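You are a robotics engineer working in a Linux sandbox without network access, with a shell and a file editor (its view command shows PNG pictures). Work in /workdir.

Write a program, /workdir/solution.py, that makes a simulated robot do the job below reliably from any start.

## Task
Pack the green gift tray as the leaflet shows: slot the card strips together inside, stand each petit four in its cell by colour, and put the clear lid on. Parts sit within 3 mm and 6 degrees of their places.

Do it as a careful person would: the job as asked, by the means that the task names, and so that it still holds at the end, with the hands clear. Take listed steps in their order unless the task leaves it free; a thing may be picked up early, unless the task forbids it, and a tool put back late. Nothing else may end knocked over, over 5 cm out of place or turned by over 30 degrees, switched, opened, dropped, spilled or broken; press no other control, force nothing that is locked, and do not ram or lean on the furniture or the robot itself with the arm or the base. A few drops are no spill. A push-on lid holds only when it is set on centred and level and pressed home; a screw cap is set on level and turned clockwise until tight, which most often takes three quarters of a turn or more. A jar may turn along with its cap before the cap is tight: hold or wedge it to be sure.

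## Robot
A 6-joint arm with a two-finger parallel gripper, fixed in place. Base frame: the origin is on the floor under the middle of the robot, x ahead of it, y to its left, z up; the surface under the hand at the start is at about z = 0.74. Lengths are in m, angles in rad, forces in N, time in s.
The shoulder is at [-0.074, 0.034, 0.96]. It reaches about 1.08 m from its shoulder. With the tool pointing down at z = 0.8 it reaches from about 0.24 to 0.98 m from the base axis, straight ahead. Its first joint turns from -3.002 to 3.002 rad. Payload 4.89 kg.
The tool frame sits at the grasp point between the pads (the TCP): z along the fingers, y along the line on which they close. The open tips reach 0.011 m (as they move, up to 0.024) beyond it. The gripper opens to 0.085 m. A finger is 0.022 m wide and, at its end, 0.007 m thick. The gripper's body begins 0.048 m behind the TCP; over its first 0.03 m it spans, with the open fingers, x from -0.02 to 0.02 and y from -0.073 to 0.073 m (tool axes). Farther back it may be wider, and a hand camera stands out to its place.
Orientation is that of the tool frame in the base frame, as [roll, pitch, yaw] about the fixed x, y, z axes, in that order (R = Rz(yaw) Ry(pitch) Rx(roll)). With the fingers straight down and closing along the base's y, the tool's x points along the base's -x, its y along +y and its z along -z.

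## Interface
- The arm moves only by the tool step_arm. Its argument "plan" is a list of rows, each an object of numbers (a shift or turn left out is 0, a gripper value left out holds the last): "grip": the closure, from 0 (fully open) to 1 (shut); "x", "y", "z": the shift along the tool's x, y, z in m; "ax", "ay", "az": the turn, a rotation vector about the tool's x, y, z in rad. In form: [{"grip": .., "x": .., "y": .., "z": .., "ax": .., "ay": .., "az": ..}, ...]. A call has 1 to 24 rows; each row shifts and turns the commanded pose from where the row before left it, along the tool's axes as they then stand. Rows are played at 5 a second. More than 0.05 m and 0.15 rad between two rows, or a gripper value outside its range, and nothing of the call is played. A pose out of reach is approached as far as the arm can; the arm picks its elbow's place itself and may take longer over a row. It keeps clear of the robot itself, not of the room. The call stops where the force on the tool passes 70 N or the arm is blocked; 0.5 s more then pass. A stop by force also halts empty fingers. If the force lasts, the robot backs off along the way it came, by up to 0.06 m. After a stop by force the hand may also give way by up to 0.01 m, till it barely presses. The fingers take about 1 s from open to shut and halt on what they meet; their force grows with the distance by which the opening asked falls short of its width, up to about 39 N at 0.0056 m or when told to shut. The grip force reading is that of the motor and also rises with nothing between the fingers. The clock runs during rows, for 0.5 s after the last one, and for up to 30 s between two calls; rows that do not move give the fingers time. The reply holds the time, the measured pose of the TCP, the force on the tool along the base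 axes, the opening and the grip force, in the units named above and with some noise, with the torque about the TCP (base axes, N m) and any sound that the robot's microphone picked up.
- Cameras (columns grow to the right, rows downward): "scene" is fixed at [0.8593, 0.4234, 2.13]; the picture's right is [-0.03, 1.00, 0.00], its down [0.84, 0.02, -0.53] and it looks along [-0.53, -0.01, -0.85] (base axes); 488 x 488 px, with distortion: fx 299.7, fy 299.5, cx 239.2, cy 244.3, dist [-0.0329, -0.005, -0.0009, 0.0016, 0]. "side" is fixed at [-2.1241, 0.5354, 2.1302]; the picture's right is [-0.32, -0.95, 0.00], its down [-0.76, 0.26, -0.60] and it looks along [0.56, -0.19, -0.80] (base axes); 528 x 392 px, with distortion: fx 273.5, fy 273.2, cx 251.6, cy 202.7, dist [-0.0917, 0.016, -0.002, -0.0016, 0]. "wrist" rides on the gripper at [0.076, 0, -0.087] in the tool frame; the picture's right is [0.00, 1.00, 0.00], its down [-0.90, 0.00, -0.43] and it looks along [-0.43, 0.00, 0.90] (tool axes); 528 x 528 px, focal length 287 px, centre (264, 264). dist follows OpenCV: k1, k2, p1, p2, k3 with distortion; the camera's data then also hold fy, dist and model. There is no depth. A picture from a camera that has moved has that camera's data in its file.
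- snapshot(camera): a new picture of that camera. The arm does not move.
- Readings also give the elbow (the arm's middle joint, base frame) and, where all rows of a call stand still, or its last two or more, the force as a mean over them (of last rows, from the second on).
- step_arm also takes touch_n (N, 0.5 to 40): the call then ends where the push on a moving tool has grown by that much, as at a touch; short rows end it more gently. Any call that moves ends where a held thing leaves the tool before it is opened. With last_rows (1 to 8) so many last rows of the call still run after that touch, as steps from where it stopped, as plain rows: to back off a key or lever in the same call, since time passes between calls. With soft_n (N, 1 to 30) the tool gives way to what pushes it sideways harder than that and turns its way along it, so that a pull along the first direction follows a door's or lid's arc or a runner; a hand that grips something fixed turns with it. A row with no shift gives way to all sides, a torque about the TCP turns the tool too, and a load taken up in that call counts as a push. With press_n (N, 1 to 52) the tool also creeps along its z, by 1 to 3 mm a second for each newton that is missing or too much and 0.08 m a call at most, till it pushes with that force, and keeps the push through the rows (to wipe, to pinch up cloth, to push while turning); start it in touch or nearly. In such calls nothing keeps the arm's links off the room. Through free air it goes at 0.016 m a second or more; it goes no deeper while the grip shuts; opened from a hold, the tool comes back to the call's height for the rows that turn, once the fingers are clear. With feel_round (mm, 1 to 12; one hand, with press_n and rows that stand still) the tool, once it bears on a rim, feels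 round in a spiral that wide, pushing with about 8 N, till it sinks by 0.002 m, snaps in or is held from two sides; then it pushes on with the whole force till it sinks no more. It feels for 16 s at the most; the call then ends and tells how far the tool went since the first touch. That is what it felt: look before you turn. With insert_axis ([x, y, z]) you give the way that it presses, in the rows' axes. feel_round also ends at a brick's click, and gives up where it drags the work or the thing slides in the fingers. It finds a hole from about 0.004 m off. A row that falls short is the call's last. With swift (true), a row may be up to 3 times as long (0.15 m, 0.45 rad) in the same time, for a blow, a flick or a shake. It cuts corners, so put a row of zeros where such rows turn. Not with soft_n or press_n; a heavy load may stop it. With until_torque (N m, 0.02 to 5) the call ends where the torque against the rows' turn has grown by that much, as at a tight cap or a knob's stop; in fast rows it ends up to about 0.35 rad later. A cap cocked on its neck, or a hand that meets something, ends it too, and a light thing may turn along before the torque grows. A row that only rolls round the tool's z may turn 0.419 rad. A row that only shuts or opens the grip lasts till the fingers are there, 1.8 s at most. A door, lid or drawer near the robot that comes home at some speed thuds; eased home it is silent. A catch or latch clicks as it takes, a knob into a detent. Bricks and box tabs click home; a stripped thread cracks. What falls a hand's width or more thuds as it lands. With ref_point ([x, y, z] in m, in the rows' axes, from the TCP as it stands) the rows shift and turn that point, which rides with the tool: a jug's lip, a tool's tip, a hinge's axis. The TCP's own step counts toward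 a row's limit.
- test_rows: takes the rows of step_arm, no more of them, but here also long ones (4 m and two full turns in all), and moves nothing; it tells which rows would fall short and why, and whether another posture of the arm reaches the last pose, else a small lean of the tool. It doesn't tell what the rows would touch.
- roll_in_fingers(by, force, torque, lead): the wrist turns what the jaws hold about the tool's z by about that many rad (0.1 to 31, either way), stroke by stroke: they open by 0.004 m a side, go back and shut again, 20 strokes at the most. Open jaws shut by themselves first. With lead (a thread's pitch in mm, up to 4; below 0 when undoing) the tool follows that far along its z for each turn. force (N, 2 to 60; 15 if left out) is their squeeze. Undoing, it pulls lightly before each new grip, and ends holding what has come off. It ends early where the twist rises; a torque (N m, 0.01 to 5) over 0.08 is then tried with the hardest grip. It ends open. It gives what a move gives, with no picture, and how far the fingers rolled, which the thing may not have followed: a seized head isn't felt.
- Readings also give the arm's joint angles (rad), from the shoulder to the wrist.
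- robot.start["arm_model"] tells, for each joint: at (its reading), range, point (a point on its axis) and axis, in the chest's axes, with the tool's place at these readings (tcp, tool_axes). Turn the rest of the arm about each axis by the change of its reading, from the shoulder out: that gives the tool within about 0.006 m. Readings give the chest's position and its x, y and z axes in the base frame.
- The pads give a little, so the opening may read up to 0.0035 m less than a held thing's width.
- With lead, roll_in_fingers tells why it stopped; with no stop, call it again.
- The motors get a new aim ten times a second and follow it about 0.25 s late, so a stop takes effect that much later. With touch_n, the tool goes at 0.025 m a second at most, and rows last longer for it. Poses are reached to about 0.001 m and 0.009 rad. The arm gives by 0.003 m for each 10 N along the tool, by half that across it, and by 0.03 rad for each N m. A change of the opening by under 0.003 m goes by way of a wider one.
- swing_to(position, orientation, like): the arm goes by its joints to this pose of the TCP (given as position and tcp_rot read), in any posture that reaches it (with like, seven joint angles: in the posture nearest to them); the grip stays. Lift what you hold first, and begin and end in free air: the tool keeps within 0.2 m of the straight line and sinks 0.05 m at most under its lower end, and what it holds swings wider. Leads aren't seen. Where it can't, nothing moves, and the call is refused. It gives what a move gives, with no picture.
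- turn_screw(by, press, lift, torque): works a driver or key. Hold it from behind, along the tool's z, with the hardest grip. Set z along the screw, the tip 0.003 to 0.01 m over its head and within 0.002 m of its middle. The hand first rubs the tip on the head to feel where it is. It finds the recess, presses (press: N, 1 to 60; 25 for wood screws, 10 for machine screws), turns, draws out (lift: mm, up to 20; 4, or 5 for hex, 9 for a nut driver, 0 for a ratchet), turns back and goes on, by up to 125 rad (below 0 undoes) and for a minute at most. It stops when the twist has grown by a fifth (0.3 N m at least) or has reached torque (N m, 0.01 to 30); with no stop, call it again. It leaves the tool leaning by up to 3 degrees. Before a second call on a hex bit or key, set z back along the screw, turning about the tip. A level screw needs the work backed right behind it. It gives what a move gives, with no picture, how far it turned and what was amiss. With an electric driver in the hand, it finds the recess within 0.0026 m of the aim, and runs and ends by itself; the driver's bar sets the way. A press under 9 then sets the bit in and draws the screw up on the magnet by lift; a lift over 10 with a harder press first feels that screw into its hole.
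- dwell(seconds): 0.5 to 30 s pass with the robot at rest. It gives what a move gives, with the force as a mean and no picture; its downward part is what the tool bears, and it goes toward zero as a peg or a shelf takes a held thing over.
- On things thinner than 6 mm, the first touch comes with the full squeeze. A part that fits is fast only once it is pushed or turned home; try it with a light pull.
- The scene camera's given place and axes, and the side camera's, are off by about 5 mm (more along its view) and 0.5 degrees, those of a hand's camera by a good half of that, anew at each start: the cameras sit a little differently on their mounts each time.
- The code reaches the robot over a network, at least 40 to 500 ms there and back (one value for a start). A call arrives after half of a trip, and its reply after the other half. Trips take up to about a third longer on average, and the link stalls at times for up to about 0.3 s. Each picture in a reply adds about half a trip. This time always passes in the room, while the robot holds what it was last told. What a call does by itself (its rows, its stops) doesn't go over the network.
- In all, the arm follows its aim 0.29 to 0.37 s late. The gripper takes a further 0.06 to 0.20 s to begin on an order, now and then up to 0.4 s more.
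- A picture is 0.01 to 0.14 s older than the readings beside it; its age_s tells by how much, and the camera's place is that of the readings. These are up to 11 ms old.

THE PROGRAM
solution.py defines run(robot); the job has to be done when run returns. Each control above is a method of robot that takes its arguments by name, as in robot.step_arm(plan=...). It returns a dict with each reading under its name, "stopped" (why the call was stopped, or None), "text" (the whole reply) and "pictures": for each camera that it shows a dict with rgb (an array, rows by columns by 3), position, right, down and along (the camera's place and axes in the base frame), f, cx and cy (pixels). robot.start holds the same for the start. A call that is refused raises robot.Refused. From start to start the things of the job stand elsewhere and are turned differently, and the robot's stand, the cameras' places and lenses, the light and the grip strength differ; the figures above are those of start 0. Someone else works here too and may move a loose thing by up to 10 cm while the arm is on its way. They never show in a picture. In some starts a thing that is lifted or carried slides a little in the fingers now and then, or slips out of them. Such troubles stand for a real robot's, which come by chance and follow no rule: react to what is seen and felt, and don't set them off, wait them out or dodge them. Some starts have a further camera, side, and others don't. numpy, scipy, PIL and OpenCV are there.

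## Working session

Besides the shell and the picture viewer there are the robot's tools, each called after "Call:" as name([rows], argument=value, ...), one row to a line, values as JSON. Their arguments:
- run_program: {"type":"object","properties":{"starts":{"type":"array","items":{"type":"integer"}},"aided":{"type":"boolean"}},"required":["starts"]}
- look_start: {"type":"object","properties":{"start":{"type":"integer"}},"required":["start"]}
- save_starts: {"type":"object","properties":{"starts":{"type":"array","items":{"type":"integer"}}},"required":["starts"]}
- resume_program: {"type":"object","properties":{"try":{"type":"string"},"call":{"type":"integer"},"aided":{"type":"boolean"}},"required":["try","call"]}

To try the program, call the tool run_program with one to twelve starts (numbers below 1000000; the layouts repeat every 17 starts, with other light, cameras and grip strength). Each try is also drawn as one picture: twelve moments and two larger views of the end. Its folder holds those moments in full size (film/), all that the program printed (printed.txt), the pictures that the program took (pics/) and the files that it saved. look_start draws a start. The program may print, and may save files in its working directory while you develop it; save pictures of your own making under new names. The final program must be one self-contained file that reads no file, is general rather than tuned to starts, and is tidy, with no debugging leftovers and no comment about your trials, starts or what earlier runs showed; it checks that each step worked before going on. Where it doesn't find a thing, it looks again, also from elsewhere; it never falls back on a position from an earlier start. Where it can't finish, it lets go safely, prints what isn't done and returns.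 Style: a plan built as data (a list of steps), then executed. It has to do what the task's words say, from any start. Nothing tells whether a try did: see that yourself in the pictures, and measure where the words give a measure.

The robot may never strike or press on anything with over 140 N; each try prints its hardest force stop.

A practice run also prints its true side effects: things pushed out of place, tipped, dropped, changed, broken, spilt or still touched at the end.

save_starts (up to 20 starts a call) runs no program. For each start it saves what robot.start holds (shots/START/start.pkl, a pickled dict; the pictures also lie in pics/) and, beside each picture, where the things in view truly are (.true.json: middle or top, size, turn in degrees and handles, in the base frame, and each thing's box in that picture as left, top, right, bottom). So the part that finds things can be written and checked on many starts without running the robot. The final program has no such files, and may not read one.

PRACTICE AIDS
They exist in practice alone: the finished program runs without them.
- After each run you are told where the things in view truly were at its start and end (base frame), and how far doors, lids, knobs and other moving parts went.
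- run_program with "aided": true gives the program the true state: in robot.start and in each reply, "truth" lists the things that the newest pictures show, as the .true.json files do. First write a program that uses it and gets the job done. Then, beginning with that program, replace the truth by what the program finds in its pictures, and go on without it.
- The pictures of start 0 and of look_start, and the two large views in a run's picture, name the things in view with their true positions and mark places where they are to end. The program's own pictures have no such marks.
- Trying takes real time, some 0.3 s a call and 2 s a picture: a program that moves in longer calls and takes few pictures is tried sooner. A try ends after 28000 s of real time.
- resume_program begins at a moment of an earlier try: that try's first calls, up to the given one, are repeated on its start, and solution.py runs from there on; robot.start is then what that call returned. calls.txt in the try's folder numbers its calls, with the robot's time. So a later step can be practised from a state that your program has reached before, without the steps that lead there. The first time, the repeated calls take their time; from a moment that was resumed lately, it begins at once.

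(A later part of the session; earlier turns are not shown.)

```bash
cd /workdir && cat src/b_find.py src/b_fallen.py
```

```text
# ---------------------------------------------------------------- the card strips

def rack_shapes(x, y):
    inside = box(x, y, *RACK_HALF)
    return [share(inside) - share(box(x, y, *np.add(RACK_HALF, 0.025)) & ~inside)]


def find_rack(views, centre, half):
    """The rough place of the wooden rack, or None."""
    plane, step = place_at(centre, TABLE + RACK_HEIGHT), 0.004
    wood = mosaic(views, lambda v: v.mask("wood"), plane, (half, half), step)
    score, rack = best_match([wood], rack_shapes, 0.21, plane, step, np.radians(np.arange(0, 180, 2)))
    return place_at(rack, TABLE, nearest_turn(rack[3], heading(rack))) if score > 0.45 else None


def match_rack(view, rack, reach):
    spots = [np.linspace(-0.9, 0.9, 30) * half for half in RACK_HALF[::-1]]
    outline = wall_outline(to_local(rack, view.at), RACK_HALF, np.array([[0, 0], [0, RACK_HEIGHT]]), spots, (1,))
    return Edges(view, 100 * (view.tint[1] - view.tint[0]), rack, *outline, reach)


def fit_rack(view, rack):
    """The rack's exact place from one view and a rough place, or None."""
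    rack, _, agreed = fit_outline([view], match_rack, rack, [0.02, 0.02, FIXED, 0.2, FIXED, FIXED], (8, 5, 3))
    log('fit_rack', round(agreed, 2))  #DBG
    return place_at(rack, TABLE, rack[3]) if agreed > 0.5 else None


def find_table(views, rack):
    """The table's working area: from the near edge, where the warm floor ends, to beyond the rack."""
    def warmth(view):
        r, b, _ = view.tint
        return np.where(np.hypot(r, b) < 0.42, np.clip(r - b, -0.1, 0.2), -0.05).astype(np.float32)

    def edge(frame):
        fall = -gaussian_filter1d(mosaic(views, warmth, frame, (0.13, 0.3), step).mean(0), 2, order=1)
        return fall.max(), within(frame, (fall.argmax() - len(fall) // 2) * step)

    step, corner = 0.003, within(rack, -RACK_HALF[0])
    frames = [within(within(corner, 0, 0, 0, turn), -0.05, 0.35) for turn in np.radians(np.arange(-25, 26))]
    _, near_edge = max(map(edge, frames), key=lambda pair: pair[0])
    return Block(within(near_edge, 0.252, -0.04), (0.25, 0.56), 0)


def card_lines(view, place, half, step):
    """From above: how much a thin line along x is brighter than both its sides."""
    blue, seen = view.from_above(np.log(view.rgb[..., 2] + 10), place, half, step)
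    blue = cv2.GaussianBlur(blue, (0, 0), 0.0005 / step)
    aside = round(0.0035 / step)
    sides = np.maximum(np.roll(blue, aside, 0), np.roll(blue, -aside, 0))
    return (blue - sides) * seen


def find_strips(view, rack):
    """The kinds and rough places of the strips that stand in the rack."""
    plane, step = raised(rack, RACKED_HEIGHT), 0.001
    lines = card_lines(view, plane, RACK_HALF + (0.025, 0.01), step)
    bright = (cv2.blur(lines, (7, 1)) > 0.28).astype(np.uint8)
    bright = cv2.morphologyEx(bright, cv2.MORPH_CLOSE, np.ones((1, 21), np.uint8))
    count, labels = cv2.connectedComponents(cv2.dilate(bright, np.ones((2, 1), np.uint8)))
    strips = []
    for label in range(1, count):
        y, x = (np.array(np.nonzero(labels == label)).T - np.array(lines.shape) // 2).T * step
        for kind, length in STRIP_LENGTH.items():
            if abs(np.ptp(x) - length) < 0.15 * length:
                slope, side = np.polyfit(x, y, 1)
                middle = (x.min() + x.max()) / 2
                strips.append((kind, within(plane, middle, side + slope * middle, 0, np.arctan(slope))))
    return strips


def peak(values):
    """The index of the highest value, to a fraction of a step."""
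    k = int(np.clip(np.argmax(values), 1, len(values) - 2))
    before, top, after = values[k - 1:k + 2]
    return k + np.clip(0.5 * (before - after) / min(before - 2 * top + after, -1e-9), -1, 1)


def fit_line(view, strip, half, leeway):
    """A standing strip's place, shifted sideways and turned onto its bright upper edge, or None."""
    step = 0.0005
    for aside in (leeway, 0.007):
        lines = card_lines(view, strip, (half - 0.005, aside), step)
        x = (np.arange(lines.shape[1]) - lines.shape[1] // 2) * step
        spots = np.array([(x[part].mean(), (peak(lines[:, part].mean(1)) - len(lines) // 2) * step)
                          for part in np.array_split(np.arange(len(x)), 10)
                          if lines[:, part].mean(1).max() > 0.1])
        if len(spots) < 5:
            return None
        side, slope = solve(lambda q: (q[0] + q[1] * spots[:, 0] - spots[:, 1]) / 5e-4,
                            np.array([np.median(spots[:, 1]), 0]), 1, 0.0, [1, 1])
        strip = within(strip, 0, side, 0, np.arctan(slope))
    return strip


def fit_end(view, strip, kind):
    """A standing strip's place, shifted along its x till its near end is where that is seen, or None."""
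    step = 0.00025
    blue, _ = view.from_above(view.rgb[..., 2], within(strip, -STRIP_LENGTH[kind] / 2), (0.011, 0.004), step)
    middle = len(blue) // 2
    line = blue[middle - 2:middle + 3].mean(0) - blue[[0, 1, 2, -3, -2, -1]].mean(0)
    rise = gaussian_filter1d(line, 0.0007 / step, order=1)
    log('fit_end', round(float(rise.max()), 1), mm((peak(rise) - len(rise) // 2) * step))  #DBG
    return within(strip, (peak(rise) - len(rise) // 2) * step) if rise.max() > 2 else None


# ---------------------------------------------------------------- the petits fours

def summits(score, least, step):
    """Local maxima at least 25 mm apart, as (x, y) from the map's middle, the highest first."""
    score, found = score.copy(), []
    while score.max() > least:
        cell = np.unravel_index(score.argmax(), score.shape)
        found.append((np.array(cell) - np.array(score.shape) // 2)[::-1] * step)
        cv2.circle(score, (int(cell[1]), int(cell[0])), round(0.025 / step), -1.0, -1)
    return found


def find_cakes(view, plane, half):
    """Upright petits fours with their tops near a plane, by the ring and dot: colours and rough places."""
    step = 0.001
    radius = np.hypot(*np.mgrid[-13:14, -13:14]) * step
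    disc = share((radius < 0.0132).astype(np.float32))
    pattern = ((radius < 0.0044) | (np.abs(radius - RING_RADIUS) < 0.001)).astype(np.float32)
    pattern = cv2.GaussianBlur(pattern, (0, 0), 1.0)
    pattern = pattern - (pattern * disc).sum()
    pattern *= disc / np.sqrt((pattern ** 2 * disc).sum())

    def mean(image):
        return cv2.filter2D(view.from_above(image, plane, half, step)[0], -1, disc)

    level, seen = view.from_above(np.log(view.rgb[..., 1] + 10), plane, half, step)
    level -= level.mean()
    spread = cv2.filter2D(level ** 2, -1, disc) - cv2.filter2D(level, -1, disc) ** 2
    match = cv2.filter2D(level, -1, pattern) / np.sqrt(np.maximum(spread, 0) + 0.05 ** 2)
    match *= cv2.filter2D(seen.astype(np.float32), -1, disc, borderType=cv2.BORDER_CONSTANT) > 0.97
    pink, green = mean(view.mask("pink")), mean(view.mask("green"))
    scores = {"pink": -match * (pink > 0.6), "green": -match * (green > 0.35), "brown": 0.8 * match * (green < 0.2)}
    return [(colour, within(plane, *spot))
            for colour, score in scores.items() for spot in summits(score, 0.4, step)]


def fit_ring(views, colour, cake, height_spread, tilt_spread=FIXED):
    """A petit four's exact place from close views of its ring, or None."""
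    angle = np.linspace(0, 2 * np.pi, 36, endpoint=False)
    out = np.stack([np.cos(angle), np.sin(angle), 0 * angle], 1)
    tangents = np.cross(UP, out)
    outline = (np.r_[out * (RING_RADIUS - 0.001), out * (RING_RADIUS + 0.001)],
               np.r_[tangents, tangents], np.r_[out, -out])

    def match(view, place, reach):
        return Edges(view, view.rgb[..., 1] * (1 if colour == "brown" else -1), place, *outline, reach)

    cake, points, agreed = fit_outline(views, match, cake, [0.01, 0.01, height_spread, FIXED, tilt_spread, FIXED],
                                       (3, 3, 2))
    fit_ring.last = agreed  #DBG
    return cake if agreed > 0.5 and len(points) > 30 * len(views) else None


def read_cells(view, tray):
    """The cells that are not empty: the colour and offset of what stands there, or None for anything else."""
    tops, cells = raised(tray, FLOOR + CAKE_HEIGHT), {}
    found = find_cakes(view, tops, TRAY_HALF + 0.015)
    for cell in CELLS:
        gold, _ = view.from_above(view.mask("gold"), within(tops, *cell, -CAKE_HEIGHT / 2), (0.006, 0.006), 0.001)
        if gold.mean() < 0.6:
            cells[cell] = None
        for colour, rough in found:
            cake = fit_ring([view], colour, rough, FIXED) if apart(rough, within(tops, *cell)) < 0.012 else None
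            if cake is not None:
                cells[cell] = colour, to_local(tray, cake[:3])[:2] - cell
    return cells


# ---------------------------------------------------------------- the lid

def ribbon_shapes(x, y):
    cross = box(x, y, *RIBBON_HALF) | box(x, y, *BOW_HALF)
    return [share(cross) - 2 * share(box(x, y, 0.07, 0.075) & ~cross)]


def find_lid(views, centre, half):
    """The rough place of the clear lid from the cross of its red ribbon and bow, or None."""
    plane, step = place_at(centre, TABLE + LID_HEIGHT + 0.004), 0.003
    red = mosaic(views, lambda v: v.mask("red"), plane, (half, half), step)
    score, lid = best_match([red], ribbon_shapes, 0.105, plane, step, np.radians(np.arange(0, 180, 3)))
    return place_at(lid, TABLE + LID_HEIGHT, nearest_turn(lid[3], heading(lid) - QUARTER)) if score > 0.3 else None


def match_lid(view, lid, reach):
    outline = [([side * RIBBON_HALF[0], y, 0], [0, 1, 0], [-side, 0, 0])
               for side in (-1, 1) for y in np.r_[-49:-28:2, 29:50:2] / 1000]
    outline += [([x, side * RIBBON_HALF[1], 0], [1, 0, 0], [0, -side, 0])
                for side in (-1, 1) for x in np.linspace(-0.006, 0.006, 9)]
    return Edges(view, view.rgb[..., 0] - view.rgb[..., 1], lid, *np.moveaxis(outline, 1, 0), reach)


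def fit_lid(views, lid, height_spread=FIXED, tilt_spread=FIXED):
    """The lid's exact place from the edges of the ribbon across its top, or None."""
    lid, points, agreed = fit_outline(views, match_lid, lid, [0.02, 0.02, height_spread, 0.2, FIXED, tilt_spread],
                                      (8, 5, 3, 2))
    log('fit_lid', round(agreed, 2), len(points))  #DBG
    return lid if agreed > 0.6 and len(points) > 20 * len(views) else None


# ---------------------------------------------------------------- things that have fallen
# A fallen thing's place is its middle, with z toward what should be its top. Its "body" is a set
# of points on it, with their normals and the layer of evidence that each is scored on.


def strip_body(kind):
    """Both faces of a strip (layer 0) and a margin round it (layer 1)."""
    half, high = STRIP_LENGTH[kind] / 2, STRIP_HEIGHT / 2
    along = np.linspace(-1, 1, 16 if kind == "short" else 24) * (half - 0.001)
    face = [(x, z) for x in along for z in np.linspace(-1, 1, 6) * (high - 0.001)]
    margin = [(x, side * (high + 0.0015)) for x in along for side in (-1, 1)]
    margin += [(side * (half + 0.0015), z) for z in np.linspace(-high, high, 8) for side in (-1, 1)]
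    points = np.array([(x, side * STRIP_THICKNESS / 2, z) for x, z in face + margin for side in (-1, 1)])
    return points, np.sign(points * [0, 1, 0]), np.repeat([0] * len(face) + [1] * len(margin), 2)


def cake_body():
    """A petit four's icing (layer 0), paper cup (1), piping (2) and the icing between the piping (3)."""
    def circle(radius, z, count, normal, layer):
        out = [np.array([np.cos(a), np.sin(a), 0]) for a in np.linspace(0, 2 * np.pi, count, endpoint=False)]
        return [(radius * o + (z - CAKE_HEIGHT / 2) * UP, o if normal is None else normal, layer) for o in out]

    parts = [circle(0.0155, z / 1000, 28, None, 0) for z in (13.5, 17.2, 21, 24.7, 28.5)]
    parts += [circle(0.0157, z / 1000, 28, None, 1) for z in (1, 4.5, 7.5, 10.5)]
    parts += [circle(radius / 1000, 0, count, -UP, 1) for radius, count in ((4, 8), (9, 18), (13.5, 28))]
    parts += [circle(radius / 1000, 0.0303, count, UP, 3) for radius, count in ((6.5, 14), (13, 24))]
    parts += [circle(0.002, 0.0325, 6, UP, 2), circle(RING_RADIUS, CAKE_HEIGHT, 20, UP, 2)]
    return tuple(np.array(column) for column in zip(*sum(parts, [])))


def evidence(view, kind, known):
    """For each layer of a thing's body, how each pixel speaks for or against it; 0 on known things."""
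    free = view.on_table.copy()
    for block in known:
        ring = [np.sign(way) * block.half + way * (block.radius + 0.001) for way in
                (np.array([np.cos(a), np.sin(a)]) for a in np.linspace(0.3, 0.3 + 2 * np.pi, 13))]
        corners = [(*xy, z) for xy in ring for z in (0, -STRIP_HEIGHT - 0.004 * (kind in CAKE_COLOURS))]
        cv2.fillConvexPoly(free, cv2.convexHull(view.project(to_base(block.place, corners)).astype(np.int32)), 0)
    card, wall = view.mask("card"), view.mask("wall")
    if kind in STRIP_LENGTH:
        layers = [2 * card - 1 + wall, -2 * card]
    else:
        icing, cup = view.mask(kind), view.mask("brown")
        piping = {"brown": card, "pink": view.mask("red"), "green": cup}[kind]
        against = (1 - np.maximum.reduce([card, wall, icing, cup, piping]))
        between = np.minimum(icing, 1 - piping)
        layers = [icing - against, cup - against, 2 * piping - against, between - 26 / 19 * piping - against]
    return np.stack([cv2.GaussianBlur(layer, (0, 0), 0.8) * free for layer in layers])


def agreement(views, evidences, body, places):
    """For each place: the evidence on a body there, averaged over the body as the views see it."""
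    points, normals, layer = body
    axes = axes_of(places).transpose(0, 2, 1)
    points, normals = places[:, None, :3] + points @ axes, normals @ axes
    total = 0
    for view, layers in zip(views, evidences):
        rays = view.at - points
        facing = np.maximum((rays * normals).sum(-1) / np.linalg.norm(rays, axis=-1), 0)
        column, row = np.moveaxis(np.clip(view.project(points) + 0.5, 0, len(view.rgb) - 1).astype(int), 2, 0)
        total = total + (facing * layers[layer, row, column]).mean(1)
    return total / len(views)


def evolve(score, places, turn, chance):
    """The best place, and its score, found by scattering ever closer round the best ones so far."""
    for round_ in range(24):
        scores = np.concatenate([score(part) for part in np.array_split(places, len(places) // 300 + 1)])
        best = places[np.argsort(-scores)[:max(60 - 5 * round_, 8)]]
        brood = np.repeat(best, 600 // len(best), 0)
        change = chance.normal(size=brood.shape) * chance.random((len(brood), 1)) * 0.87 ** round_
        axes = Rotation.from_euler("ZYX", brood[:, 3:]) * Rotation.from_rotvec(change[:, 3:] * turn)
        places = np.r_[best, np.c_[brood[:, :3] + 0.01 * change[:, :3], axes.as_euler("ZYX")]]
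    return best[0], scores.max()


def fit_fallen(views, kind, known, centre, reach):
    """The likeliest place of a thing that is none of the known ones, and how well it agrees."""
    evidences = [evidence(view, kind, known) for view in views]
    plane, step, is_strip = place_at(centre, TABLE + 0.02), 0.002, kind in STRIP_LENGTH
    signs = mosaic(views, lambda v: evidences[views.index(v)][:2].max(0), plane, (reach, reach), step)
    spots = np.argwhere(cv2.blur(signs, (2, 2) if is_strip else (7, 7)) > 0.35)[:, ::-1] - len(signs) // 2
    if not len(spots):
        return plane, 0.0
    chance, count = np.random.default_rng(0), 12000
    places = np.c_[plane[:2] + step * spots[chance.integers(len(spots), size=count)],
                   TABLE + chance.uniform(0, 0.05, count), Rotation.random(count, chance).as_euler("ZYX")]
    if is_strip:
        places[:, 4] *= 0.03 / STRIP_LENGTH[kind]
        body, turn = strip_body(kind), np.array([0.4, 0.02, 0.02]) / [1, *[STRIP_LENGTH[kind]] * 2]
    else:
        body, turn = cake_body(), 0.6
    lowest = TABLE + (0 if is_strip else 0.014)
    place, score = evolve(lambda q: agreement(views, evidences, body, q) - 10 * np.maximum(lowest - q[:, 2], 0),
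                          places, turn, chance)
    return (right_way_up(views, kind, place) if is_strip else place), score


def right_way_up(views, kind, strip):
    """The strip's place, turned over if need be so that its slots open on the proper edge."""
    slots = [0.0] if kind == "short" else [x for other, x in STRIPS if other == "short"]
    points = np.array([(x + dx, 0, z if kind == "long" else -z) for x in slots
                       for dx in np.linspace(-0.003, 0.003, 7) for z in np.linspace(0.003, 0.011, 5)])
    ways = strip, within(strip, 0, 0, 0, 0, 0, np.pi)
    card = [sum(sample(view.mask("card"), view.project(to_base(way, points))).mean() for view in views) for way in ways]
    log('slots', card)  #DBG
    return ways[int(np.argmin(card))]
```

```bash
cd /workdir && grep -B3 -E "^X -?[0-9]" runs/014_start37/log.txt | grep -E "touch_n|^X -?[0-9]" | cut -c1-170; grep -n "lid in hand\|lid short\|lid end" runs/013_start*/log.txt runs/012*/log.txt runs/011*/log.txt | cut -c1-140; cat dev/x_*.py | head -40; ls dev
```

```text
  #379 t681.1 n10 {'touch_n': 3} [421.6, 418.4, 832.9] [3.141, -0.004, 2.393] F [-0.1, 0.0, -0.4] T [0.01, 0.0, 0.04] w 0.0221 20.9 
  #380 t684.4 n14 {'touch_n': 3} [422.1, 417.5, 811.7] [3.141, -0.004, 2.393] F [-0.6, 0.5, 0.6] T [-0.06, -0.05, -0.03] w 0.0221 20.7 stopped in row 13: the force on the
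X 0 0 at 22: [-0.4, 0.7, 21.1, 0.4, 0.0, 0.6] short -0.1 end [0.6, 0.4, -0.1, 0.4, 0.0, 0.6]
  #385 t693.1 n10 {'touch_n': 3} [422.1, 417.0, 833.5] [3.141, -0.004, 2.393] F [-0.8, 0.1, -0.7] T [0.02, 0.02, -0.01] w 0.0221 21.1 
  #386 t696.4 n14 {'touch_n': 3} [422.9, 417.4, 812.5] [-3.14, -0.004, 2.393] F [-0.9, 0.3, -0.7] T [-0.01, 0.02, 0.0] w 0.0221 20.6 stopped in row 13: the force on the t
X 1 0 at 22: [0.8, -0.3, 21.7, 0.6, 0.0, 0.6] short 0.7 end [1.1, 0.5, 0.7, 0.6, 0.0, -1.6]
  #391 t705.1 n10 {'touch_n': 3} [421.7, 418.2, 832.6] [3.141, -0.004, 2.393] F [0.8, -0.6, -0.8] T [0.01, 0.01, 0.01] w 0.0221 20.9 
  #392 t708.3 n14 {'touch_n': 3} [421.8, 418.4, 811.8] [3.141, -0.004, 2.393] F [-0.2, 0.3, -0.7] T [0.04, 0.02, -0.02] w 0.0221 21.0 stopped in row 13: the force on the 
X -1 0 at 22: [-1.0, 0.4, 20.8, 1.6, 0.0, 0.6] short 0.0 end [-1.0, 0.6, -0.0, 1.6, 0.0, 0.6]
  #397 t716.8 n10 {'touch_n': 3} [424.0, 418.4, 833.0] [3.141, -0.004, 2.393] F [-0.1, -0.2, -0.7] T [0.03, 0.0, 0.0] w 0.0221 21.5 
  #398 t718.0 n14 {'touch_n': 3} [424.2, 418.4, 831.6] [-3.14, -0.004, 2.393] F [0.8, 0.4, -0.3] T [0.01, 0.02, 0.01] w 0.0221 20.5 stopped in row 3: the force on the too
X 0 1 at 22: [0.9, 1.9, 21.2, 1.7, 0.0, 0.6] short 19.8 end [1.0, 1.9, 19.8, 1.7, 0.0, -1.6]
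  #423 t763.7 n10 {'touch_n': 3} [421.8, 416.3, 834.4] [3.142, 0.002, 2.389] F [0.0, 0.0, -1.0] T [0.02, -0.01, -0.04] w 0.022 21.0 
  #424 t766.9 n14 {'touch_n': 3} [422.5, 416.7, 812.7] [3.142, 0.002, 2.389] F [0.0, -0.1, 0.0] T [0.0, -0.01, 0.04] w 0.022 20.4 stopped in row 13: the force on the tool
X 0 -1 at 22: [0.7, -1.2, 21.8, -2.9, 0.0, -0.4] short 0.1 end [0.9, -0.5, 0.1, -2.9, 0.0, -0.4]
  #429 t775.6 n10 {'touch_n': 3} [423.4, 418.3, 834.4] [3.142, 0.002, 2.389] F [-0.4, 0.0, -0.6] T [0.01, -0.02, 0.01] w 0.022 21.4 
  #430 t776.9 n14 {'touch_n': 3} [423.6, 418.4, 832.5] [3.142, 0.002, 2.389] F [0.3, -0.1, -0.4] T [-0.07, -0.01, 0.01] w 0.022 21.0 stopped in row 3: the force on the to
X 0 2 at 22: [0.5, 1.6, 21.8, -1.3, 0.0, -0.4] short 19.9 end [0.6, 1.9, 19.9, -1.3, 0.0, -0.4]
  #455 t823.0 n10 {'touch_n': 3} [421.0, 415.4, 835.7] [3.138, 0.002, 2.388] F [-0.9, 0.2, -1.4] T [-0.02, 0.01, -0.01] w 0.022 20.6 
  #456 t824.5 n15 {'touch_n': 3} [420.9, 415.7, 831.5] [3.138, 0.0, 2.388] F [-0.4, 0.3, -0.9] T [0.03, -0.01, 0.01] w 0.022 21.0 stopped in row 5: the force on the tool 
X 0 -2 at 22: [0.4, -2.0, 22.4, -2.4, -4.0, 3.6] short 18.2 end [0.1, -1.9, 18.2, -2.4, -2.0, 3.6]
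  #481 t869.9 n10 {'touch_n': 3} [423.3, 416.7, 835.4] [-3.137, 0.001, 2.396] F [-0.4, -0.2, -0.1] T [0.01, 0.01, 0.0] w 0.022 21.5 
  #482 t873.1 n14 {'touch_n': 3} [422.5, 416.1, 813.5] [3.14, 0.004, 2.393] F [-0.1, 1.4, -0.5] T [0.02, 0.0, -0.02] w 0.022 20.8 stopped in row 13: the force on the tool
X 2 0 at 22: [1.2, 0.7, 21.9, 4.6, 1.0, -4.6] short 0.0 end [1.1, -0.1, -0.0, 1.6, -2.0, 1.6]
  #487 t881.9 n10 {'touch_n': 3} [420.4, 418.9, 835.6] [3.14, 0.004, 2.393] F [0.2, 0.2, -0.4] T [-0.02, -0.03, 0.04] w 0.022 20.0 
  #488 t885.4 n15 {'touch_n': 3} [421.2, 418.1, 813.6] [3.14, 0.0, 2.393] F [-0.7, 0.4, -0.9] T [0.02, -0.02, 0.03] w 0.022 20.7 stopped in row 14: the force on the tool 
X -2 0 at 22: [-2.5, 0.1, 22.1, 1.1, -2.0, 1.6] short 0.1 end [-1.5, 0.1, 0.1, 1.1, 2.0, 1.6]
  #493 t893.9 n10 {'touch_n': 3} [422.3, 420.1, 835.8] [3.141, 0.0, 2.393] F [-0.3, -0.5, -0.9] T [-0.01, -0.01, 0.0] w 0.022 20.8 
  #494 t895.2 n15 {'touch_n': 3} [422.4, 420.1, 833.4] [3.141, 0.0, 2.393] F [0.9, -0.9, -0.6] T [-0.03, 0.05, -0.01] w 0.022 21.0 stopped in row 3: the force on the tool
X 0 3 at 22: [-0.9, 2.5, 22.3, 0.2, 2.0, 0.6] short 19.9 end [-0.8, 2.5, 19.9, 0.2, 2.0, 0.6]
  #519 t941.4 n10 {'touch_n': 3} [418.0, 415.0, 833.9] [3.14, -0.003, 2.394] F [0.2, -0.1, -0.8] T [-0.01, 0.01, -0.01] w 0.0218 20.8 
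  #520 t942.8 n14 {'touch_n': 3} [418.3, 415.1, 832.8] [3.138, -0.003, 2.394] F [-0.2, -1.2, 0.7] T [0.01, 0.01, 0.0] w 0.0218 20.9 stopped in row 4: the force on the too
X 0 -3 at 22: [-0.0, -4.0, 20.7, 1.6, 1.0, 1.6] short 19.6 end [0.1, -3.7, 19.6, 1.6, 1.0, 3.6]
  #545 t988.0 n10 {'touch_n': 3} [424.2, 415.2, 833.5] [-3.139, 0.002, 2.389] F [-0.5, -0.4, -1.2] T [-0.02, -0.02, 0.0] w 0.0222 20.9 
  #546 t991.0 n14 {'touch_n': 3} [423.9, 415.8, 815.2] [-3.139, 0.002, 2.389] F [-0.5, -0.5, -0.2] T [0.0, -0.01, 0.0] w 0.0222 20.8 stopped in row 12: the force on the t
X 3 0 at 22: [3.4, -0.0, 20.7, -3.7, 1.0, -2.6] short 2.4 end [2.8, 0.2, 2.4, -3.7, 1.0, -2.6]
  #551 t999.7 n10 {'touch_n': 3} [420.7, 418.1, 835.1] [-3.139, 0.002, 2.389] F [0.0, 0.2, -0.4] T [-0.04, 0.03, 0.02] w 0.0222 20.9 
  #552 t1002.8 n15 {'touch_n': 3} [421.8, 417.9, 816.9] [-3.141, -0.004, 2.391] F [-0.4, 0.0, -0.7] T [-0.02, 0.03, -0.02] w 0.0222 20.2 stopped in row 12: the force on t
X -3 0 at 22: [-3.1, -0.1, 22.3, -1.5, 1.0, -2.6] short 4.1 end [-2.3, 0.5, 4.1, 0.5, 7.0, -0.6]
runs/013_start37/log.txt:630:lid in hand [0.1, -0.2, -0.2, 0.2, 0.0, 0.0]
runs/013_start37/log.txt:633:lid short_of -0.3
runs/013_start37/log.txt:643:lid end [-0.9, 0.6, -0.0, -0.4, 0.0, -3.9]
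runs/013_start40/log.txt:647:lid in hand [0.3, -0.3, 0.1, -0.8, -0.0, 0.0]
runs/013_start40/log.txt:650:lid short_of 0.2
runs/013_start40/log.txt:661:lid end [-0.3, 0.3, 0.3, 0.7, 0.0, -4.7]
runs/013_start45/log.txt:629:lid in hand [0.1, -0.2, -0.5, 1.0, 0.0, 0.0]
runs/013_start45/log.txt:632:lid short_of 14.8
runs/013_start45/log.txt:639:lid in hand [-0.1, -0.5, 0.1, 8.2, -0.0, 0.0]
runs/013_start45/log.txt:642:lid short_of 19.7
runs/013_start45/log.txt:649:lid in hand [0.0, 0.4, -0.0, -10.5, 0.0, 0.0]
runs/013_start45/log.txt:652:lid short_of -0.3
runs/013_start45/log.txt:663:lid end [0.6, 0.5, 0.4, 0.1, 0.0, -1.3]
runs/011_start0/log.txt:704:lid in hand [-0.2, -0.2, -0.5, 4.4, 0.0, -0.0]
runs/011_start0/log.txt:708:lid short_of 17.7
runs/011_start0/log.txt:715:lid in hand [-0.0, 0.0, 0.0, -2.0, 0.0, 0.0]
runs/011_start0/log.txt:718:lid short_of -0.4
runs/011_start0/log.txt:728:lid end [-0.5, 0.1, -0.8, -5.3, -0.0, 3.2]
runs/011_start21/log.txt:1276:lid in hand [0.1, -0.2, -0.4, -0.2, -0.0, -0.0]
runs/011_start21/log.txt:1280:lid short_of -0.5
runs/011_start21/log.txt:1290:lid end [-1.0, -0.5, -0.6, -0.3, 0.0, -1.2]
runs/011_start26/log.txt:798:lid in hand [0.5, -0.2, 0.1, -4.3, -0.0, 0.0]
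runs/011_start26/log.txt:801:lid short_of 19.5
runs/011_start26/log.txt:808:lid in hand [0.0, -0.0, -0.0, 0.6, 0.0, -0.0]
runs/011_start26/log.txt:812:lid short_of 0.1
runs/011_start26/log.txt:822:lid end [-0.5, 0.3, 0.1, 3.7, 0.0, 3.3]


def run(robot):
    arm = Arm(robot); rng = np.random.default_rng(1); out = []
    def note(tag, goal):
        e = arm.pose - goal; b = arm.polar(goal)[1]
        out.append((tag, e[0]*np.cos(b)+e[1]*np.sin(b), -e[0]*np.sin(b)+e[1]*np.cos(b), *e[2:]))
    def go(goal, stride, rest, **k):
        arm.follow(arm.way(arm.aim, goal, stride) + [goal] * rest, **k)
    for k in range(14):
        b = rng.uniform(0.7, 1.2); r = rng.uniform(0.6, 0.76)
        far = place_at(arm.pivot, 0.92, b + (-1)**k * 0.4, ahead=r + rng.uniform(-.1, .05))
        go(far, 0.04, 1)
        g = place_at(arm.pivot, 0.95, b, ahead=r); g[3] += rng.choice([0, -1.57]) + rng.uniform(-.3, .3)
        go(g, 0.03, 2); note('travel', g)
        go(g, 0.03, 2); note('rest', g)
        g = raised(g, -0.043); go(g, 0.02, 2); note('down43', g)
        go(g, 0.03, 2); note('rest2', g)
        aim = g
        for i in range(3 if k % 2 else 0):
            aim = aim - (arm.pose - g); go(aim, 0.02, 2); note('corr%d' % i, g)
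        for i in range(3):
            g = raised(g, -0.01); aim = raised(aim, -0.01); go(aim, 0.002, 0, touch_n=5); note('feel%d%s' % (i, 'c' * (k % 2)), g)
    import pickle; pickle.dump(out, open('out.pkl', 'wb'))


def run(robot):
    robot = Recorder(robot); self = new_job(robot); arm = self.arm
    def seat(): return place_at(self.tray, TABLE + FLOOR + LID_HEIGHT, self.tray[3])
    for dx, dy in [(0,0),(1,0),(-1,0),(0,1),(0,-1),(0,2),(0,-2),(2,0),(-2,0),(0,3),(0,-3),(3,0),(-3,0)]:
        if not self.held: self.take_lid(self.lid)
        view = self.look_at_tray(lambda: within(self.holding_at(seat()), -0.03, 0, 0.075), 0.03)
        expected = self.held_place(view.pose)
        log('X inhand', mm(relative(expected, fit_lid([view], expected, 0.002))))
        s = within(seat(), dx / 1000, dy / 1000)
        arm.move(raised(self.holding_at(s), 0.04), 0.02)
        arm.feel([raised(self.holding_at(s), 0.022)], 3)
        e = relative(seat(), self.held_place(arm.pose))
        left = arm.feel([raised(self.holding_at(s), -0.006)], 3) - 0.006
        log('X', dx, dy, 'at 22:', mm(e), 'short', mm(left), 'end', mm(relative(seat(), self.held_place(arm.pose))))
base.py
brown.pkl
crop.py
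data.py
ex1.py
ex2.py
ex3.py
ex4.py
ex5.py
fit1.py
fit2.py
fit3.py
fit4.py
fit5.py
gm.py
lay.py
lib.py
mounts.pkl
resume.py
runs.py
src_v1
src_v2
t_c.py
t_c2.py
t_find.py
t_fs.py
t_g.py
t_geo.py
t_hand.py
t_lay.py
t_lid.py
t_m2.py
t_mask.py
t_off.py
t_p1.py
t_p2.py
t_p3.py
t_p4.py
t_p5.py
t_ring.py
t_s.py
t_s2.py
t_s3.py
t_tab.py
t_tab2.py
t_tray.py
x15.npy
x_arm.py
x_lid.pygrep: runs/012*/log.txt: No such file or directory
```

```bash
cd /workdir && cat runs/013_start35/log.txt | cut -c1-260 | head -90
```

```text
==== find the parts and check the camera
  #1 t1.4 n3  [330.3, 407.9, 1083.7] [-3.142, 0.0, 3.141] F [-0.4, -0.1, 0.4] T [-0.01, 0.0, 0.02] w 0.0852 0.1 mean force: [0.0, 0.14, 0.11]
  #2 t5.2 n15  [103.1, 498.0, 1180.0] [-3.138, 0.103, -1.655] F [0.2, 0.7, 0.5] T [-0.01, 0.03, -0.03] w 0.0852 0.1 mean force: [-0.08, -0.04, 0.18]
  #3 pic
  #4 t8.4 n11  [401.0, 365.2, 1179.9] [-3.14, 0.101, -2.323] F [1.1, -0.5, 0.9] T [0.01, -0.03, 0.0] w 0.0852 0.1 mean force: [0.5, -0.38, -0.05]
  #5 pic
  #6 t11.5 n10  [548.4, 104.3, 1178.5] [-3.14, 0.099, -2.929] F [0.1, -0.3, -1.1] T [0.02, -0.03, 0.01] w 0.0852 0.1 mean force: [0.07, -0.54, 0.06]
  #7 pic
survey [518.0, 602.0, 740.0, -837.8, 0.0, 0.0] [654.0, 346.0, 740.0, 802.9, 0.0, 0.0] [383.0, 446.0, 783.4, -733.0, 0.0, 0.0] [('pink', [91.0, 673.0]), ('brown', [71.0, 787.0]), ('pink', [225.0, 700.0]), ('pink', [274.0, 765.0]), ('pink', [317.0, 808.0]), ('gr
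  #8 t22.9 n18  [517.5, 602.3, 1049.7] [3.14, -0.004, -2.409] F [-0.5, 0.3, -0.6] T [-0.05, 0.0, 0.01] w 0.0852 0.0 mean force: [-0.31, 0.59, -0.23]
  #9 pic
fit_tray 0.8 51 155
tray [3.4, -5.8, -12.1]
  #10 t24.6 n3  [520.7, 596.5, 1049.5] [3.14, -0.002, -2.417] F [0.5, -0.3, -0.2] T [0.0, 0.02, 0.0] w 0.0852 0.1 mean force: [0.08, -0.01, 0.3]
  #11 pic
fit_tray 0.79 43 160
tray [-0.2, 0.1, 4.0]
  #12 t29.1 n17  [580.2, 528.8, 818.2] [-3.136, 0.002, 2.297] F [-0.3, -0.6, -0.1] T [-0.02, -0.01, -0.01] w 0.0852 0.0 mean force: [0.54, 0.0, -0.14]
  #13 pic
  #14 t31.6 n7  [520.6, 596.1, 908.8] [-3.136, 0.002, 2.297] F [0.6, -0.2, -0.6] T [-0.02, 0.03, 0.02] w 0.0852 0.2 mean force: [-0.4, -0.15, 0.21]
  #15 pic
  #16 t35.7 n15  [519.7, 596.3, 1049.1] [-3.14, 0.003, -2.417] F [0.1, -0.6, -0.6] T [-0.04, 0.03, -0.02] w 0.0852 0.0 mean force: [-0.03, -0.03, 0.27]
  #17 pic
  #18 t38.4 n8  [447.3, 529.3, 869.3] [3.142, 0.353, -2.417] F [0.5, -0.6, 0.1] T [0.02, 0.0, -0.01] w 0.0852 0.1 mean force: [-0.11, 0.06, 0.3]
  #19 pic
  #20 t41.0 n8  [535.5, 608.5, 878.6] [-3.14, -0.353, -2.419] F [0.5, 0.2, -0.9] T [-0.01, 0.04, 0.01] w 0.0852 0.0 mean force: [-0.47, -0.07, 0.82]
  #21 pic
  #22 t45.5 n17  [521.0, 596.2, 909.0] [3.14, 0.002, -0.848] F [-0.4, -0.2, -0.5] T [0.01, 0.03, 0.0] w 0.0852 0.1 mean force: [-0.27, 0.06, -0.02]
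  #23 pic
  #24 t48.0 n7  [461.2, 663.6, 819.9] [3.14, 0.002, -0.85] F [-0.4, 0.8, 0.3] T [0.0, 0.0, -0.01] w 0.0852 0.0 mean force: [0.17, 0.09, -0.43]
  #25 pic
mount [0.0, 0.4, -0.4, -2.1, -0.2, -0.2] [1082.0, 1013.7, 740.0, -315.0, 0.0, 0.0] inf
TROUBLE the views of the tray do not agree
==== tidy
  #26 t50.2 n4  [461.5, 663.3, 849.3] [3.14, 0.002, -0.85] F [-0.1, 0.9, -0.2] T [0.01, -0.01, -0.03] w 0.0852 0.0 mean force: [-0.07, 0.05, 0.35]
==== find the parts and check the camera
  #27 t52.2 n6  [461.0, 663.8, 999.8] [3.14, 0.002, -0.85] F [0.1, -0.2, -0.2] T [0.01, 0.01, -0.03] w 0.0852 0.1 mean force: [-0.48, -0.12, 0.63]
  #28 t53.6 n3  [461.0, 663.8, 999.7] [3.14, 0.002, -0.85] F [0.0, 0.0, -0.3] T [0.01, 0.01, 0.04] w 0.0852 0.1 mean force: [0.05, -0.09, 0.23]
  #29 t57.4 n15  [103.2, 497.6, 1178.8] [-3.138, 0.101, -1.658] F [0.6, 0.5, 0.5] T [0.01, 0.0, 0.0] w 0.0852 0.0 mean force: [-0.35, -0.13, 0.23]
  #30 pic
  #31 t60.7 n11  [399.7, 365.1, 1178.4] [-3.14, 0.098, -2.318] F [0.3, 0.6, 0.0] T [-0.02, -0.03, -0.01] w 0.0852 0.0 mean force: [0.93, -0.62, 0.3]
  #32 pic
  #33 t64.0 n10  [549.3, 103.2, 1178.3] [3.141, 0.096, -2.936] F [-0.2, 0.3, -0.5] T [-0.01, 0.03, -0.05] w 0.0852 0.0 mean force: [-0.05, -0.53, -0.01]
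  #34 pic
survey [558.0, 642.0, 740.0, -890.1, 0.0, 0.0] [658.0, 346.0, 740.0, 802.9, 0.0, 0.0] [380.0, 446.0, 783.4, -733.0, 0.0, 0.0] [('pink', [92.0, 673.0]), ('brown', [71.0, 787.0]), ('pink', [225.0, 700.0]), ('pink', [274.0, 765.0]), ('pink', [317.0, 808.0]), ('gr
  #35 t74.5 n19  [556.3, 641.6, 1048.0] [3.14, 0.002, -2.464] F [-0.3, -0.5, 0.6] T [-0.03, 0.0, 0.0] w 0.0852 0.0 mean force: [-0.24, 0.61, -0.05]
  #36 pic
fit_tray 0.81 59 148
tray [2.0, -5.9, 20.8]
  #37 t76.2 n3  [558.4, 636.2, 1048.1] [3.14, 0.002, -2.438] F [0.1, -0.4, -0.2] T [0.01, 0.02, 0.0] w 0.0852 0.0 mean force: [0.16, -0.13, -0.27]
  #38 pic
fit_tray 0.78 50 149
tray [0.2, -0.4, 2.9]
  #39 t80.7 n17  [616.4, 566.0, 818.5] [-3.138, -0.001, 2.271] F [-0.3, 0.2, -0.6] T [0.0, 0.02, 0.0] w 0.0852 0.1 mean force: [0.18, 0.18, -0.47]
  #40 pic
  #41 t83.2 n7  [558.1, 634.9, 907.7] [-3.138, -0.001, 2.271] F [0.1, 0.2, -0.3] T [0.01, -0.01, 0.02] w 0.0852 0.0 mean force: [-0.3, -0.14, 0.29]
  #42 pic
  #43 t87.2 n15  [559.4, 635.3, 1048.5] [-3.138, 0.0, -2.438] F [0.2, 0.0, -0.4] T [0.02, 0.01, 0.01] w 0.0852 0.1 mean force: [0.01, -0.1, 0.15]
  #44 pic
  #45 t89.9 n8  [481.8, 571.5, 868.8] [-3.138, 0.346, -2.437] F [-0.4, 0.2, -0.5] T [-0.02, -0.05, 0.01] w 0.0852 0.1 mean force: [0.04, -0.29, -0.19]
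  #46 pic
  #47 t92.3 n8  [570.5, 646.3, 878.7] [-3.14, -0.326, -2.438] F [0.1, -0.6, -0.1] T [0.04, -0.02, 0.01] w 0.0852 0.0 out of reach, approached as far as the arm can: row 6 (row 6: the arm is stretched; short by 0.004 m and 0.017 rad)
TROUBLE a pose is out of reach
==== tidy
==== find the parts and check the camera
  #48 t93.3 n6  [569.2, 644.8, 898.4] [3.138, -0.323, -2.437] F [0.5, 0.7, -0.1] T [0.02, 0.02, 0.02] w 0.0852 0.1 out of reach, approached as far as the arm can: row 1 (row 1: joint 3 at its end (1 is at the shoulder); short by 0.01 m and 0.0 rad)
TROUBLE a pose is out of reach
==== tidy
==== find the parts and check the camera
  #49 t94.3 n5  [568.1, 643.3, 908.6] [3.138, -0.319, -2.436] F [-0.2, -0.5, 0.0] T [0.01, -0.02, -0.02] w 0.0852 0.0 out of reach, approached as far as the arm can: row 1 (row 1: joint 3 at its end (1 is at the shoulder); short by 0.023 m and 0.0 rad)
TROUBLE a pose is out of reach
==== tidy
==== find the parts and check the camera
  #50 t95.3 n5  [567.8, 642.5, 918.1] [3.138, -0.314, -2.437] F [-0.1, 0.0, 0.6] T [-0.01, 0.01, 0.02] w 0.0852 0.0 out of reach, approached as far as the arm can: row 1 (row 1: joint 3 at its end (1 is at the shoulder); short by 0.021 m and 0.0 rad)
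TROUBLE a pose is out of reach
==== tidy
==== find the parts and check the camera
  #51 t96.3 n5  [566.5, 641.6, 927.4] [3.136, -0.311, -2.436] F [-0.5, 0.0, 0.0] T [0.01, -0.01, 0.04] w 0.0852 0.1 out of reach, approached as far as the arm can: row 1 (row 1: joint 3 at its end (1 is at the shoulder); short by 0.019 m and 0.0 rad)
TROUBLE a pose is out of reach
==== tidy
==== find the parts and check the camera
  #52 t97.3 n4  [564.9, 639.6, 938.4] [3.136, -0.307, -2.436] F [0.3, -0.8, 0.4] T [0.03, -0.03, -0.02] w 0.0852 0.1 out of reach, approached as far as the arm can: row 1 (row 1: joint 3 at its end (1 is at the shoulder); short by 0.025 m and 0.0 rad)
TROUBLE a pose is out of reach
==== tidy
==== find the parts and check the camera
  #53 t98.3 n4  [564.7, 639.0, 948.7] [3.131, -0.298, -2.437] F [0.1, -0.7, 0.2] T [0.06, -0.02, -0.01] w 0.0852 0.1 out of reach, approached as far as the arm can: row 1 (row 1: joint 3 at its end (1 is at the shoulder); short by 0.021 m and 0.0 rad)
TROUBLE a pose is out of reach
  #54 t99.7 n3  [564.6, 638.9, 948.6] [3.133, -0.3, -2.437] F [-0.6, 1.4, -0.4] T [0.02, 0.0, -0.03] w 0.0852 0.1 mean force: [0.04, -0.02, 0.08]
  #55 t100.8 n4  [562.7, 637.3, 956.3] [3.131, -0.298, -2.437] F [-0.3, 0.6, 0.3] T [0.0, 0.01, -0.03] w 0.0852 0.0 out of reach, approached as far as the arm can: row 1 (row 1: joint 3 at its end (1 is at the shoulder); short by 0.018 m and 0.0 rad)
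```

```bash
cd /workdir && sed -n 612,665p runs/013_start45/log.txt | cut -c1-210; sed -n 792,812p runs/011_start26/log.txt | cut -c1-210; sed -n 700,718p runs/011_start0/log.txt | cut -c1-210
```

```text
  #366 t783.5 n5  [217.8, 456.0, 880.9] [3.141, -0.004, 2.41] F [0.0, 1.2, -0.4] T [0.0, 0.01, -0.03] w 0.0405 0.1 mean force: [-0.44, 1.01, -0.37]
  #367 pic
fit_lid 1.0 124
lid [227.0, 449.0, 783.4, -733.0, 0.0, 0.0] [227.0, 448.4, 783.4, -763.6, -0.0, 0.0]
  #368 t785.8 n3  [217.9, 456.0, 881.0] [3.141, -0.004, 2.41] F [-0.3, -0.5, -0.1] T [0.02, 0.02, 0.0] w 0.0381 0.0 mean force: [0.19, -0.38, -0.03]
  #369 t787.6 n4  [224.6, 448.1, 838.3] [-3.14, -0.003, 2.374] F [0.3, -0.3, -0.4] T [0.01, 0.03, -0.03] w 0.0381 0.1 mean force: [0.22, 0.09, -0.38]
  #370 t790.3 n8 {'touch_n': 2.5} [227.4, 448.5, 810.5] [-3.14, -0.004, 2.376] F [0.7, -0.3, -0.2] T [-0.01, -0.01, -0.01] w 0.0381 0.0 
  feel [0.4, 0.1, 0.8, -2.0, 4.0, -1.6]
take lid [227.0, 448.4, 809.7, -763.6, -0.0, 0.0] 0.038 left 0.0
  #371 t792.3 n3  [227.3, 448.4, 810.4] [-3.14, -0.004, 2.374] F [0.0, -0.4, -0.3] T [0.02, 0.02, 0.0] w 0.0222 30.9 mean force: [0.14, 0.14, 0.13]
  #372 t794.8 n7  [227.1, 448.7, 829.1] [-3.14, -0.004, 2.374] F [0.6, 0.6, -0.7] T [0.01, 0.0, -0.01] w 0.0222 30.3 mean force: [0.01, -0.11, -0.53]
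  #373 t796.8 n5  [227.4, 448.5, 879.3] [-3.14, -0.003, 2.375] F [-0.1, 0.5, -0.6] T [0.01, 0.0, 0.01] w 0.0222 30.9 mean force: [-0.29, -0.37, -0.37]
  #374 t799.9 n10  [371.0, 626.4, 889.2] [3.138, -0.002, 2.348] F [-0.2, -0.4, -0.9] T [-0.02, 0.0, 0.02] w 0.0222 30.6 mean force: [0.36, 0.56, -0.37]
  #375 pic
fit_tray 0.44 27 50
tray [-0.1, -0.1, -0.8]
fit_lid 1.0 40
lid in hand [0.1, -0.2, -0.5, 1.0, 0.0, 0.0]
  #376 t802.6 n5  [391.0, 604.4, 853.7] [3.138, -0.002, 2.348] F [-0.2, -0.4, -0.8] T [-0.02, 0.01, -0.01] w 0.0222 30.4 mean force: [0.39, -0.36, -0.74]
  #377 t806.7 n24 {'touch_n': 6} [393.0, 604.2, 829.7] [-3.141, -0.01, 2.349] F [0.8, -1.3, -0.9] T [-0.04, -0.04, 0.08] w 0.0222 30.7 stopped in row 16: the force on the tool changed by as much as was asked; t
lid short_of 14.8
  #378 t809.4 n8  [391.9, 604.3, 880.7] [-3.141, -0.002, 2.349] F [-0.1, 1.0, -0.7] T [-0.01, -0.01, -0.03] w 0.0222 30.9 mean force: [0.08, -0.11, -0.44]
  #379 t811.2 n4  [372.3, 625.1, 890.3] [-3.141, -0.002, 2.349] F [0.6, 0.8, 0.5] T [-0.01, -0.01, -0.01] w 0.0222 30.7 mean force: [-0.06, -0.08, -0.47]
  #380 pic
fit_tray 0.44 28 50
tray [-0.3, 0.5, 0.6]
fit_lid 1.0 40
lid in hand [-0.1, -0.5, 0.1, 8.2, -0.0, 0.0]
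  #381 t813.9 n5  [392.0, 604.7, 854.5] [-3.14, 0.0, 2.341] F [-0.7, -0.4, 0.1] T [-0.01, 0.03, 0.0] w 0.0222 31.0 mean force: [0.11, -0.1, -0.87]
  #382 t817.7 n24 {'touch_n': 6} [392.2, 604.8, 834.5] [3.138, 0.009, 2.339] F [-0.7, -0.3, 1.3] T [-0.07, -0.18, -0.01] w 0.0222 31.3 stopped in row 14: the force on the tool changed by as much as was asked; t
lid short_of 19.7
  #383 t820.1 n7  [391.7, 604.2, 879.4] [-3.141, -0.005, 2.34] F [0.4, -0.1, -0.7] T [-0.02, 0.0, 0.01] w 0.0222 30.5 mean force: [0.01, 0.22, -0.51]
  #384 t822.0 n4  [371.7, 624.9, 888.9] [-3.141, -0.005, 2.34] F [-1.5, -0.6, -0.7] T [0.01, 0.0, 0.03] w 0.0222 30.6 mean force: [0.04, 0.39, -0.68]
  #385 pic
fit_tray 0.44 25 51
tray [-0.2, 0.2, -0.1]
fit_lid 1.0 40
lid in hand [0.0, 0.4, -0.0, -10.5, 0.0, 0.0]
  #386 t824.7 n5  [391.7, 604.0, 854.3] [-3.141, -0.005, 2.349] F [0.1, -0.2, -0.9] T [-0.01, 0.0, 0.0] w 0.0222 30.9 mean force: [-0.15, -0.36, -1.09]
  #387 t830.4 n24 {'touch_n': 6} [392.0, 604.6, 814.5] [3.14, 0.007, 2.351] F [0.3, 0.2, -0.6] T [0.07, -0.01, 0.0] w 0.0222 30.9 stopped in row 24: the force on the tool changed by as much as was asked; the co
lid short_of -0.3
  #388 t833.3 n9 {'touch_n': 18} [392.2, 604.8, 814.4] [3.14, 0.006, 2.351] F [-4.1, -4.3, 16.2] T [-0.26, -0.02, -0.01] w 0.0222 30.9 
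  feel [1.0, -0.1, 7.9, -2.4, -10.0, 1.6]
  #389 t835.8 n3  [392.3, 604.9, 814.5] [3.14, 0.006, 2.351] F [-0.1, -0.6, -0.8] T [0.01, 0.0, -0.01] w 0.038 0.1 mean force: [0.11, 0.08, 0.07]
  #390 t838.2 n7  [391.8, 605.1, 845.6] [3.14, -0.004, 2.351] F [0.3, 0.5, -0.1] T [-0.01, -0.03, 0.02] w 0.038 0.0 mean force: [-0.02, -0.22, 0.16]
  #391 t840.3 n5  [376.7, 618.6, 877.0] [3.14, -0.004, 2.351] F [-0.4, 0.6, -0.3] T [0.01, 0.02, -0.02] w 0.038 0.0 mean force: [-0.2, 0.19, 0.0]
  #392 pic
  #393 t842.9 n5  [432.4, 561.7, 956.4] [3.14, -0.004, 2.351] F [0.2, -0.3, -0.1] T [0.03, 0.0, 0.0] w 0.038 0.1 mean force: [-0.02, -0.77, 0.36]
  #394 pic
fit_lid 1.0 102
fit_tray 0.46 43 44
lid end [0.6, 0.5, 0.4, 0.1, 0.0, -1.3]
  #395 t845.4 n4  [433.9, 562.1, 996.4] [3.14, -0.004, 2.351] F [0.2, 0.4, 0.3] T [-0.03, -0.02, -0.01] w 0.038 0.1 mean force: [-0.46, -0.11, 0.55]
  #509 t908.7 n5  [299.3, 319.8, 880.3] [3.142, -0.004, 2.426] F [-0.5, -0.9, -0.4] T [0.02, 0.01, -0.01] w 0.0222 34.3 mean force: [0.07, -0.15, -0.25]
  #510 t911.0 n8  [412.1, 458.5, 891.3] [3.14, -0.009, 2.243] F [0.0, 0.0, -1.0] T [-0.01, 0.0, -0.01] w 0.0222 35.2 mean force: [0.47, 0.76, -0.8]
  #511 pic
fit_tray 0.38 25 43
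tray [-0.2, 0.2, 0.7]
fit_lid 1.0 55
lid in hand [0.5, -0.2, 0.1, -4.3, -0.0, 0.0]
  #512 t912.9 n5  [430.1, 436.8, 855.4] [3.14, -0.007, 2.243] F [0.1, 0.3, -0.8] T [0.02, -0.01, -0.01] w 0.0222 35.0 mean force: [0.24, -0.13, -0.97]
  #513 t916.3 n24 {'touch_n': 6} [430.4, 437.0, 833.9] [-3.136, -0.004, 2.243] F [0.2, -0.7, 0.0] T [0.03, 0.08, -0.01] w 0.0222 34.3 stopped in row 14: the force on the tool changed by as much as was asked; th
lid short_of 19.5
  #514 t918.4 n7  [430.2, 436.7, 879.7] [3.141, -0.011, 2.243] F [0.6, 1.0, -0.4] T [-0.02, 0.0, -0.02] w 0.0222 34.5 mean force: [-0.02, -0.07, -0.39]
  #515 t920.0 n4  [411.6, 458.9, 889.9] [3.141, -0.011, 2.243] F [-0.3, 0.1, -1.2] T [-0.02, -0.02, 0.0] w 0.0222 34.5 mean force: [-0.28, -0.1, -0.64]
  #516 pic
fit_tray 0.38 24 43
tray [0.1, 0.1, -0.7]
fit_lid 1.0 55
lid in hand [0.0, -0.0, -0.0, 0.6, 0.0, -0.0]
  #517 t921.9 n5  [430.7, 436.0, 854.9] [3.141, -0.011, 2.243] F [-0.7, 0.9, -0.3] T [-0.01, 0.01, 0.02] w 0.0222 35.1 mean force: [0.16, -0.08, -0.75]
  #518 t923.2 n3  [428.7, 436.1, 854.9] [3.141, -0.011, 2.243] F [0.1, 0.2, -1.3] T [0.0, 0.04, -0.01] w 0.0222 34.7 mean force: [0.04, 0.04, -0.35]
  #519 t928.6 n24 {'touch_n': 6} [428.8, 436.5, 814.6] [3.141, -0.003, 2.243] F [0.1, 0.4, 1.3] T [-0.16, -0.12, -0.07] w 0.0222 34.3 stopped in row 24: the force on the tool changed by as much as was asked; th
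lid short_of 0.1
  #447 pic
fit_tray 0.4 25 45
tray [-0.3, -0.0, 1.1]
fit_lid 1.0 56
lid in hand [-0.2, -0.2, -0.5, 4.4, 0.0, -0.0]
  #448 t878.4 n5  [364.3, 572.4, 855.7] [3.141, -0.003, 2.114] F [0.3, -0.2, -0.6] T [-0.01, -0.07, -0.01] w 0.0219 38.7 mean force: [0.3, 0.05, -0.57]
  #449 t880.0 n3  [364.4, 573.4, 854.4] [3.141, -0.005, 2.114] F [0.1, -0.3, -0.6] T [0.0, -0.03, -0.01] w 0.0219 38.7 mean force: [-0.28, 0.08, -0.63]
  #450 t883.8 n24 {'touch_n': 6} [364.9, 573.9, 832.3] [-3.138, -0.005, 2.115] F [0.2, -0.1, -0.1] T [-0.02, -0.03, -0.02] w 0.0219 38.9 stopped in row 15: the force on the tool changed by as much as was asked;
lid short_of 17.7
  #451 t886.1 n7  [363.8, 574.1, 879.6] [-3.138, -0.005, 2.115] F [0.1, -0.5, -0.8] T [0.0, 0.01, 0.0] w 0.0219 38.6 mean force: [-0.23, -0.17, -0.63]
  #452 t887.9 n4  [348.8, 599.1, 889.7] [-3.14, -0.005, 2.115] F [0.6, 0.3, -0.9] T [0.02, -0.03, 0.0] w 0.0219 38.9 mean force: [-0.24, 0.22, -0.51]
  #453 pic
fit_tray 0.38 25 42
tray [0.1, -0.2, 0.0]
fit_lid 1.0 56
lid in hand [-0.0, 0.0, 0.0, -2.0, 0.0, 0.0]
  #454 t890.4 n5  [364.9, 573.0, 853.7] [3.138, -0.002, 2.115] F [0.3, -0.5, -1.1] T [0.0, 0.02, 0.01] w 0.0219 38.4 mean force: [0.38, -0.14, -0.49]
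  #455 t896.1 n24 {'touch_n': 6} [364.5, 574.2, 814.1] [3.14, -0.004, 2.115] F [0.0, -0.4, 0.8] T [0.0, 0.09, -0.03] w 0.0219 38.5 stopped in row 24: the force on the tool changed by as much as was asked; the c
lid short_of -0.4
```

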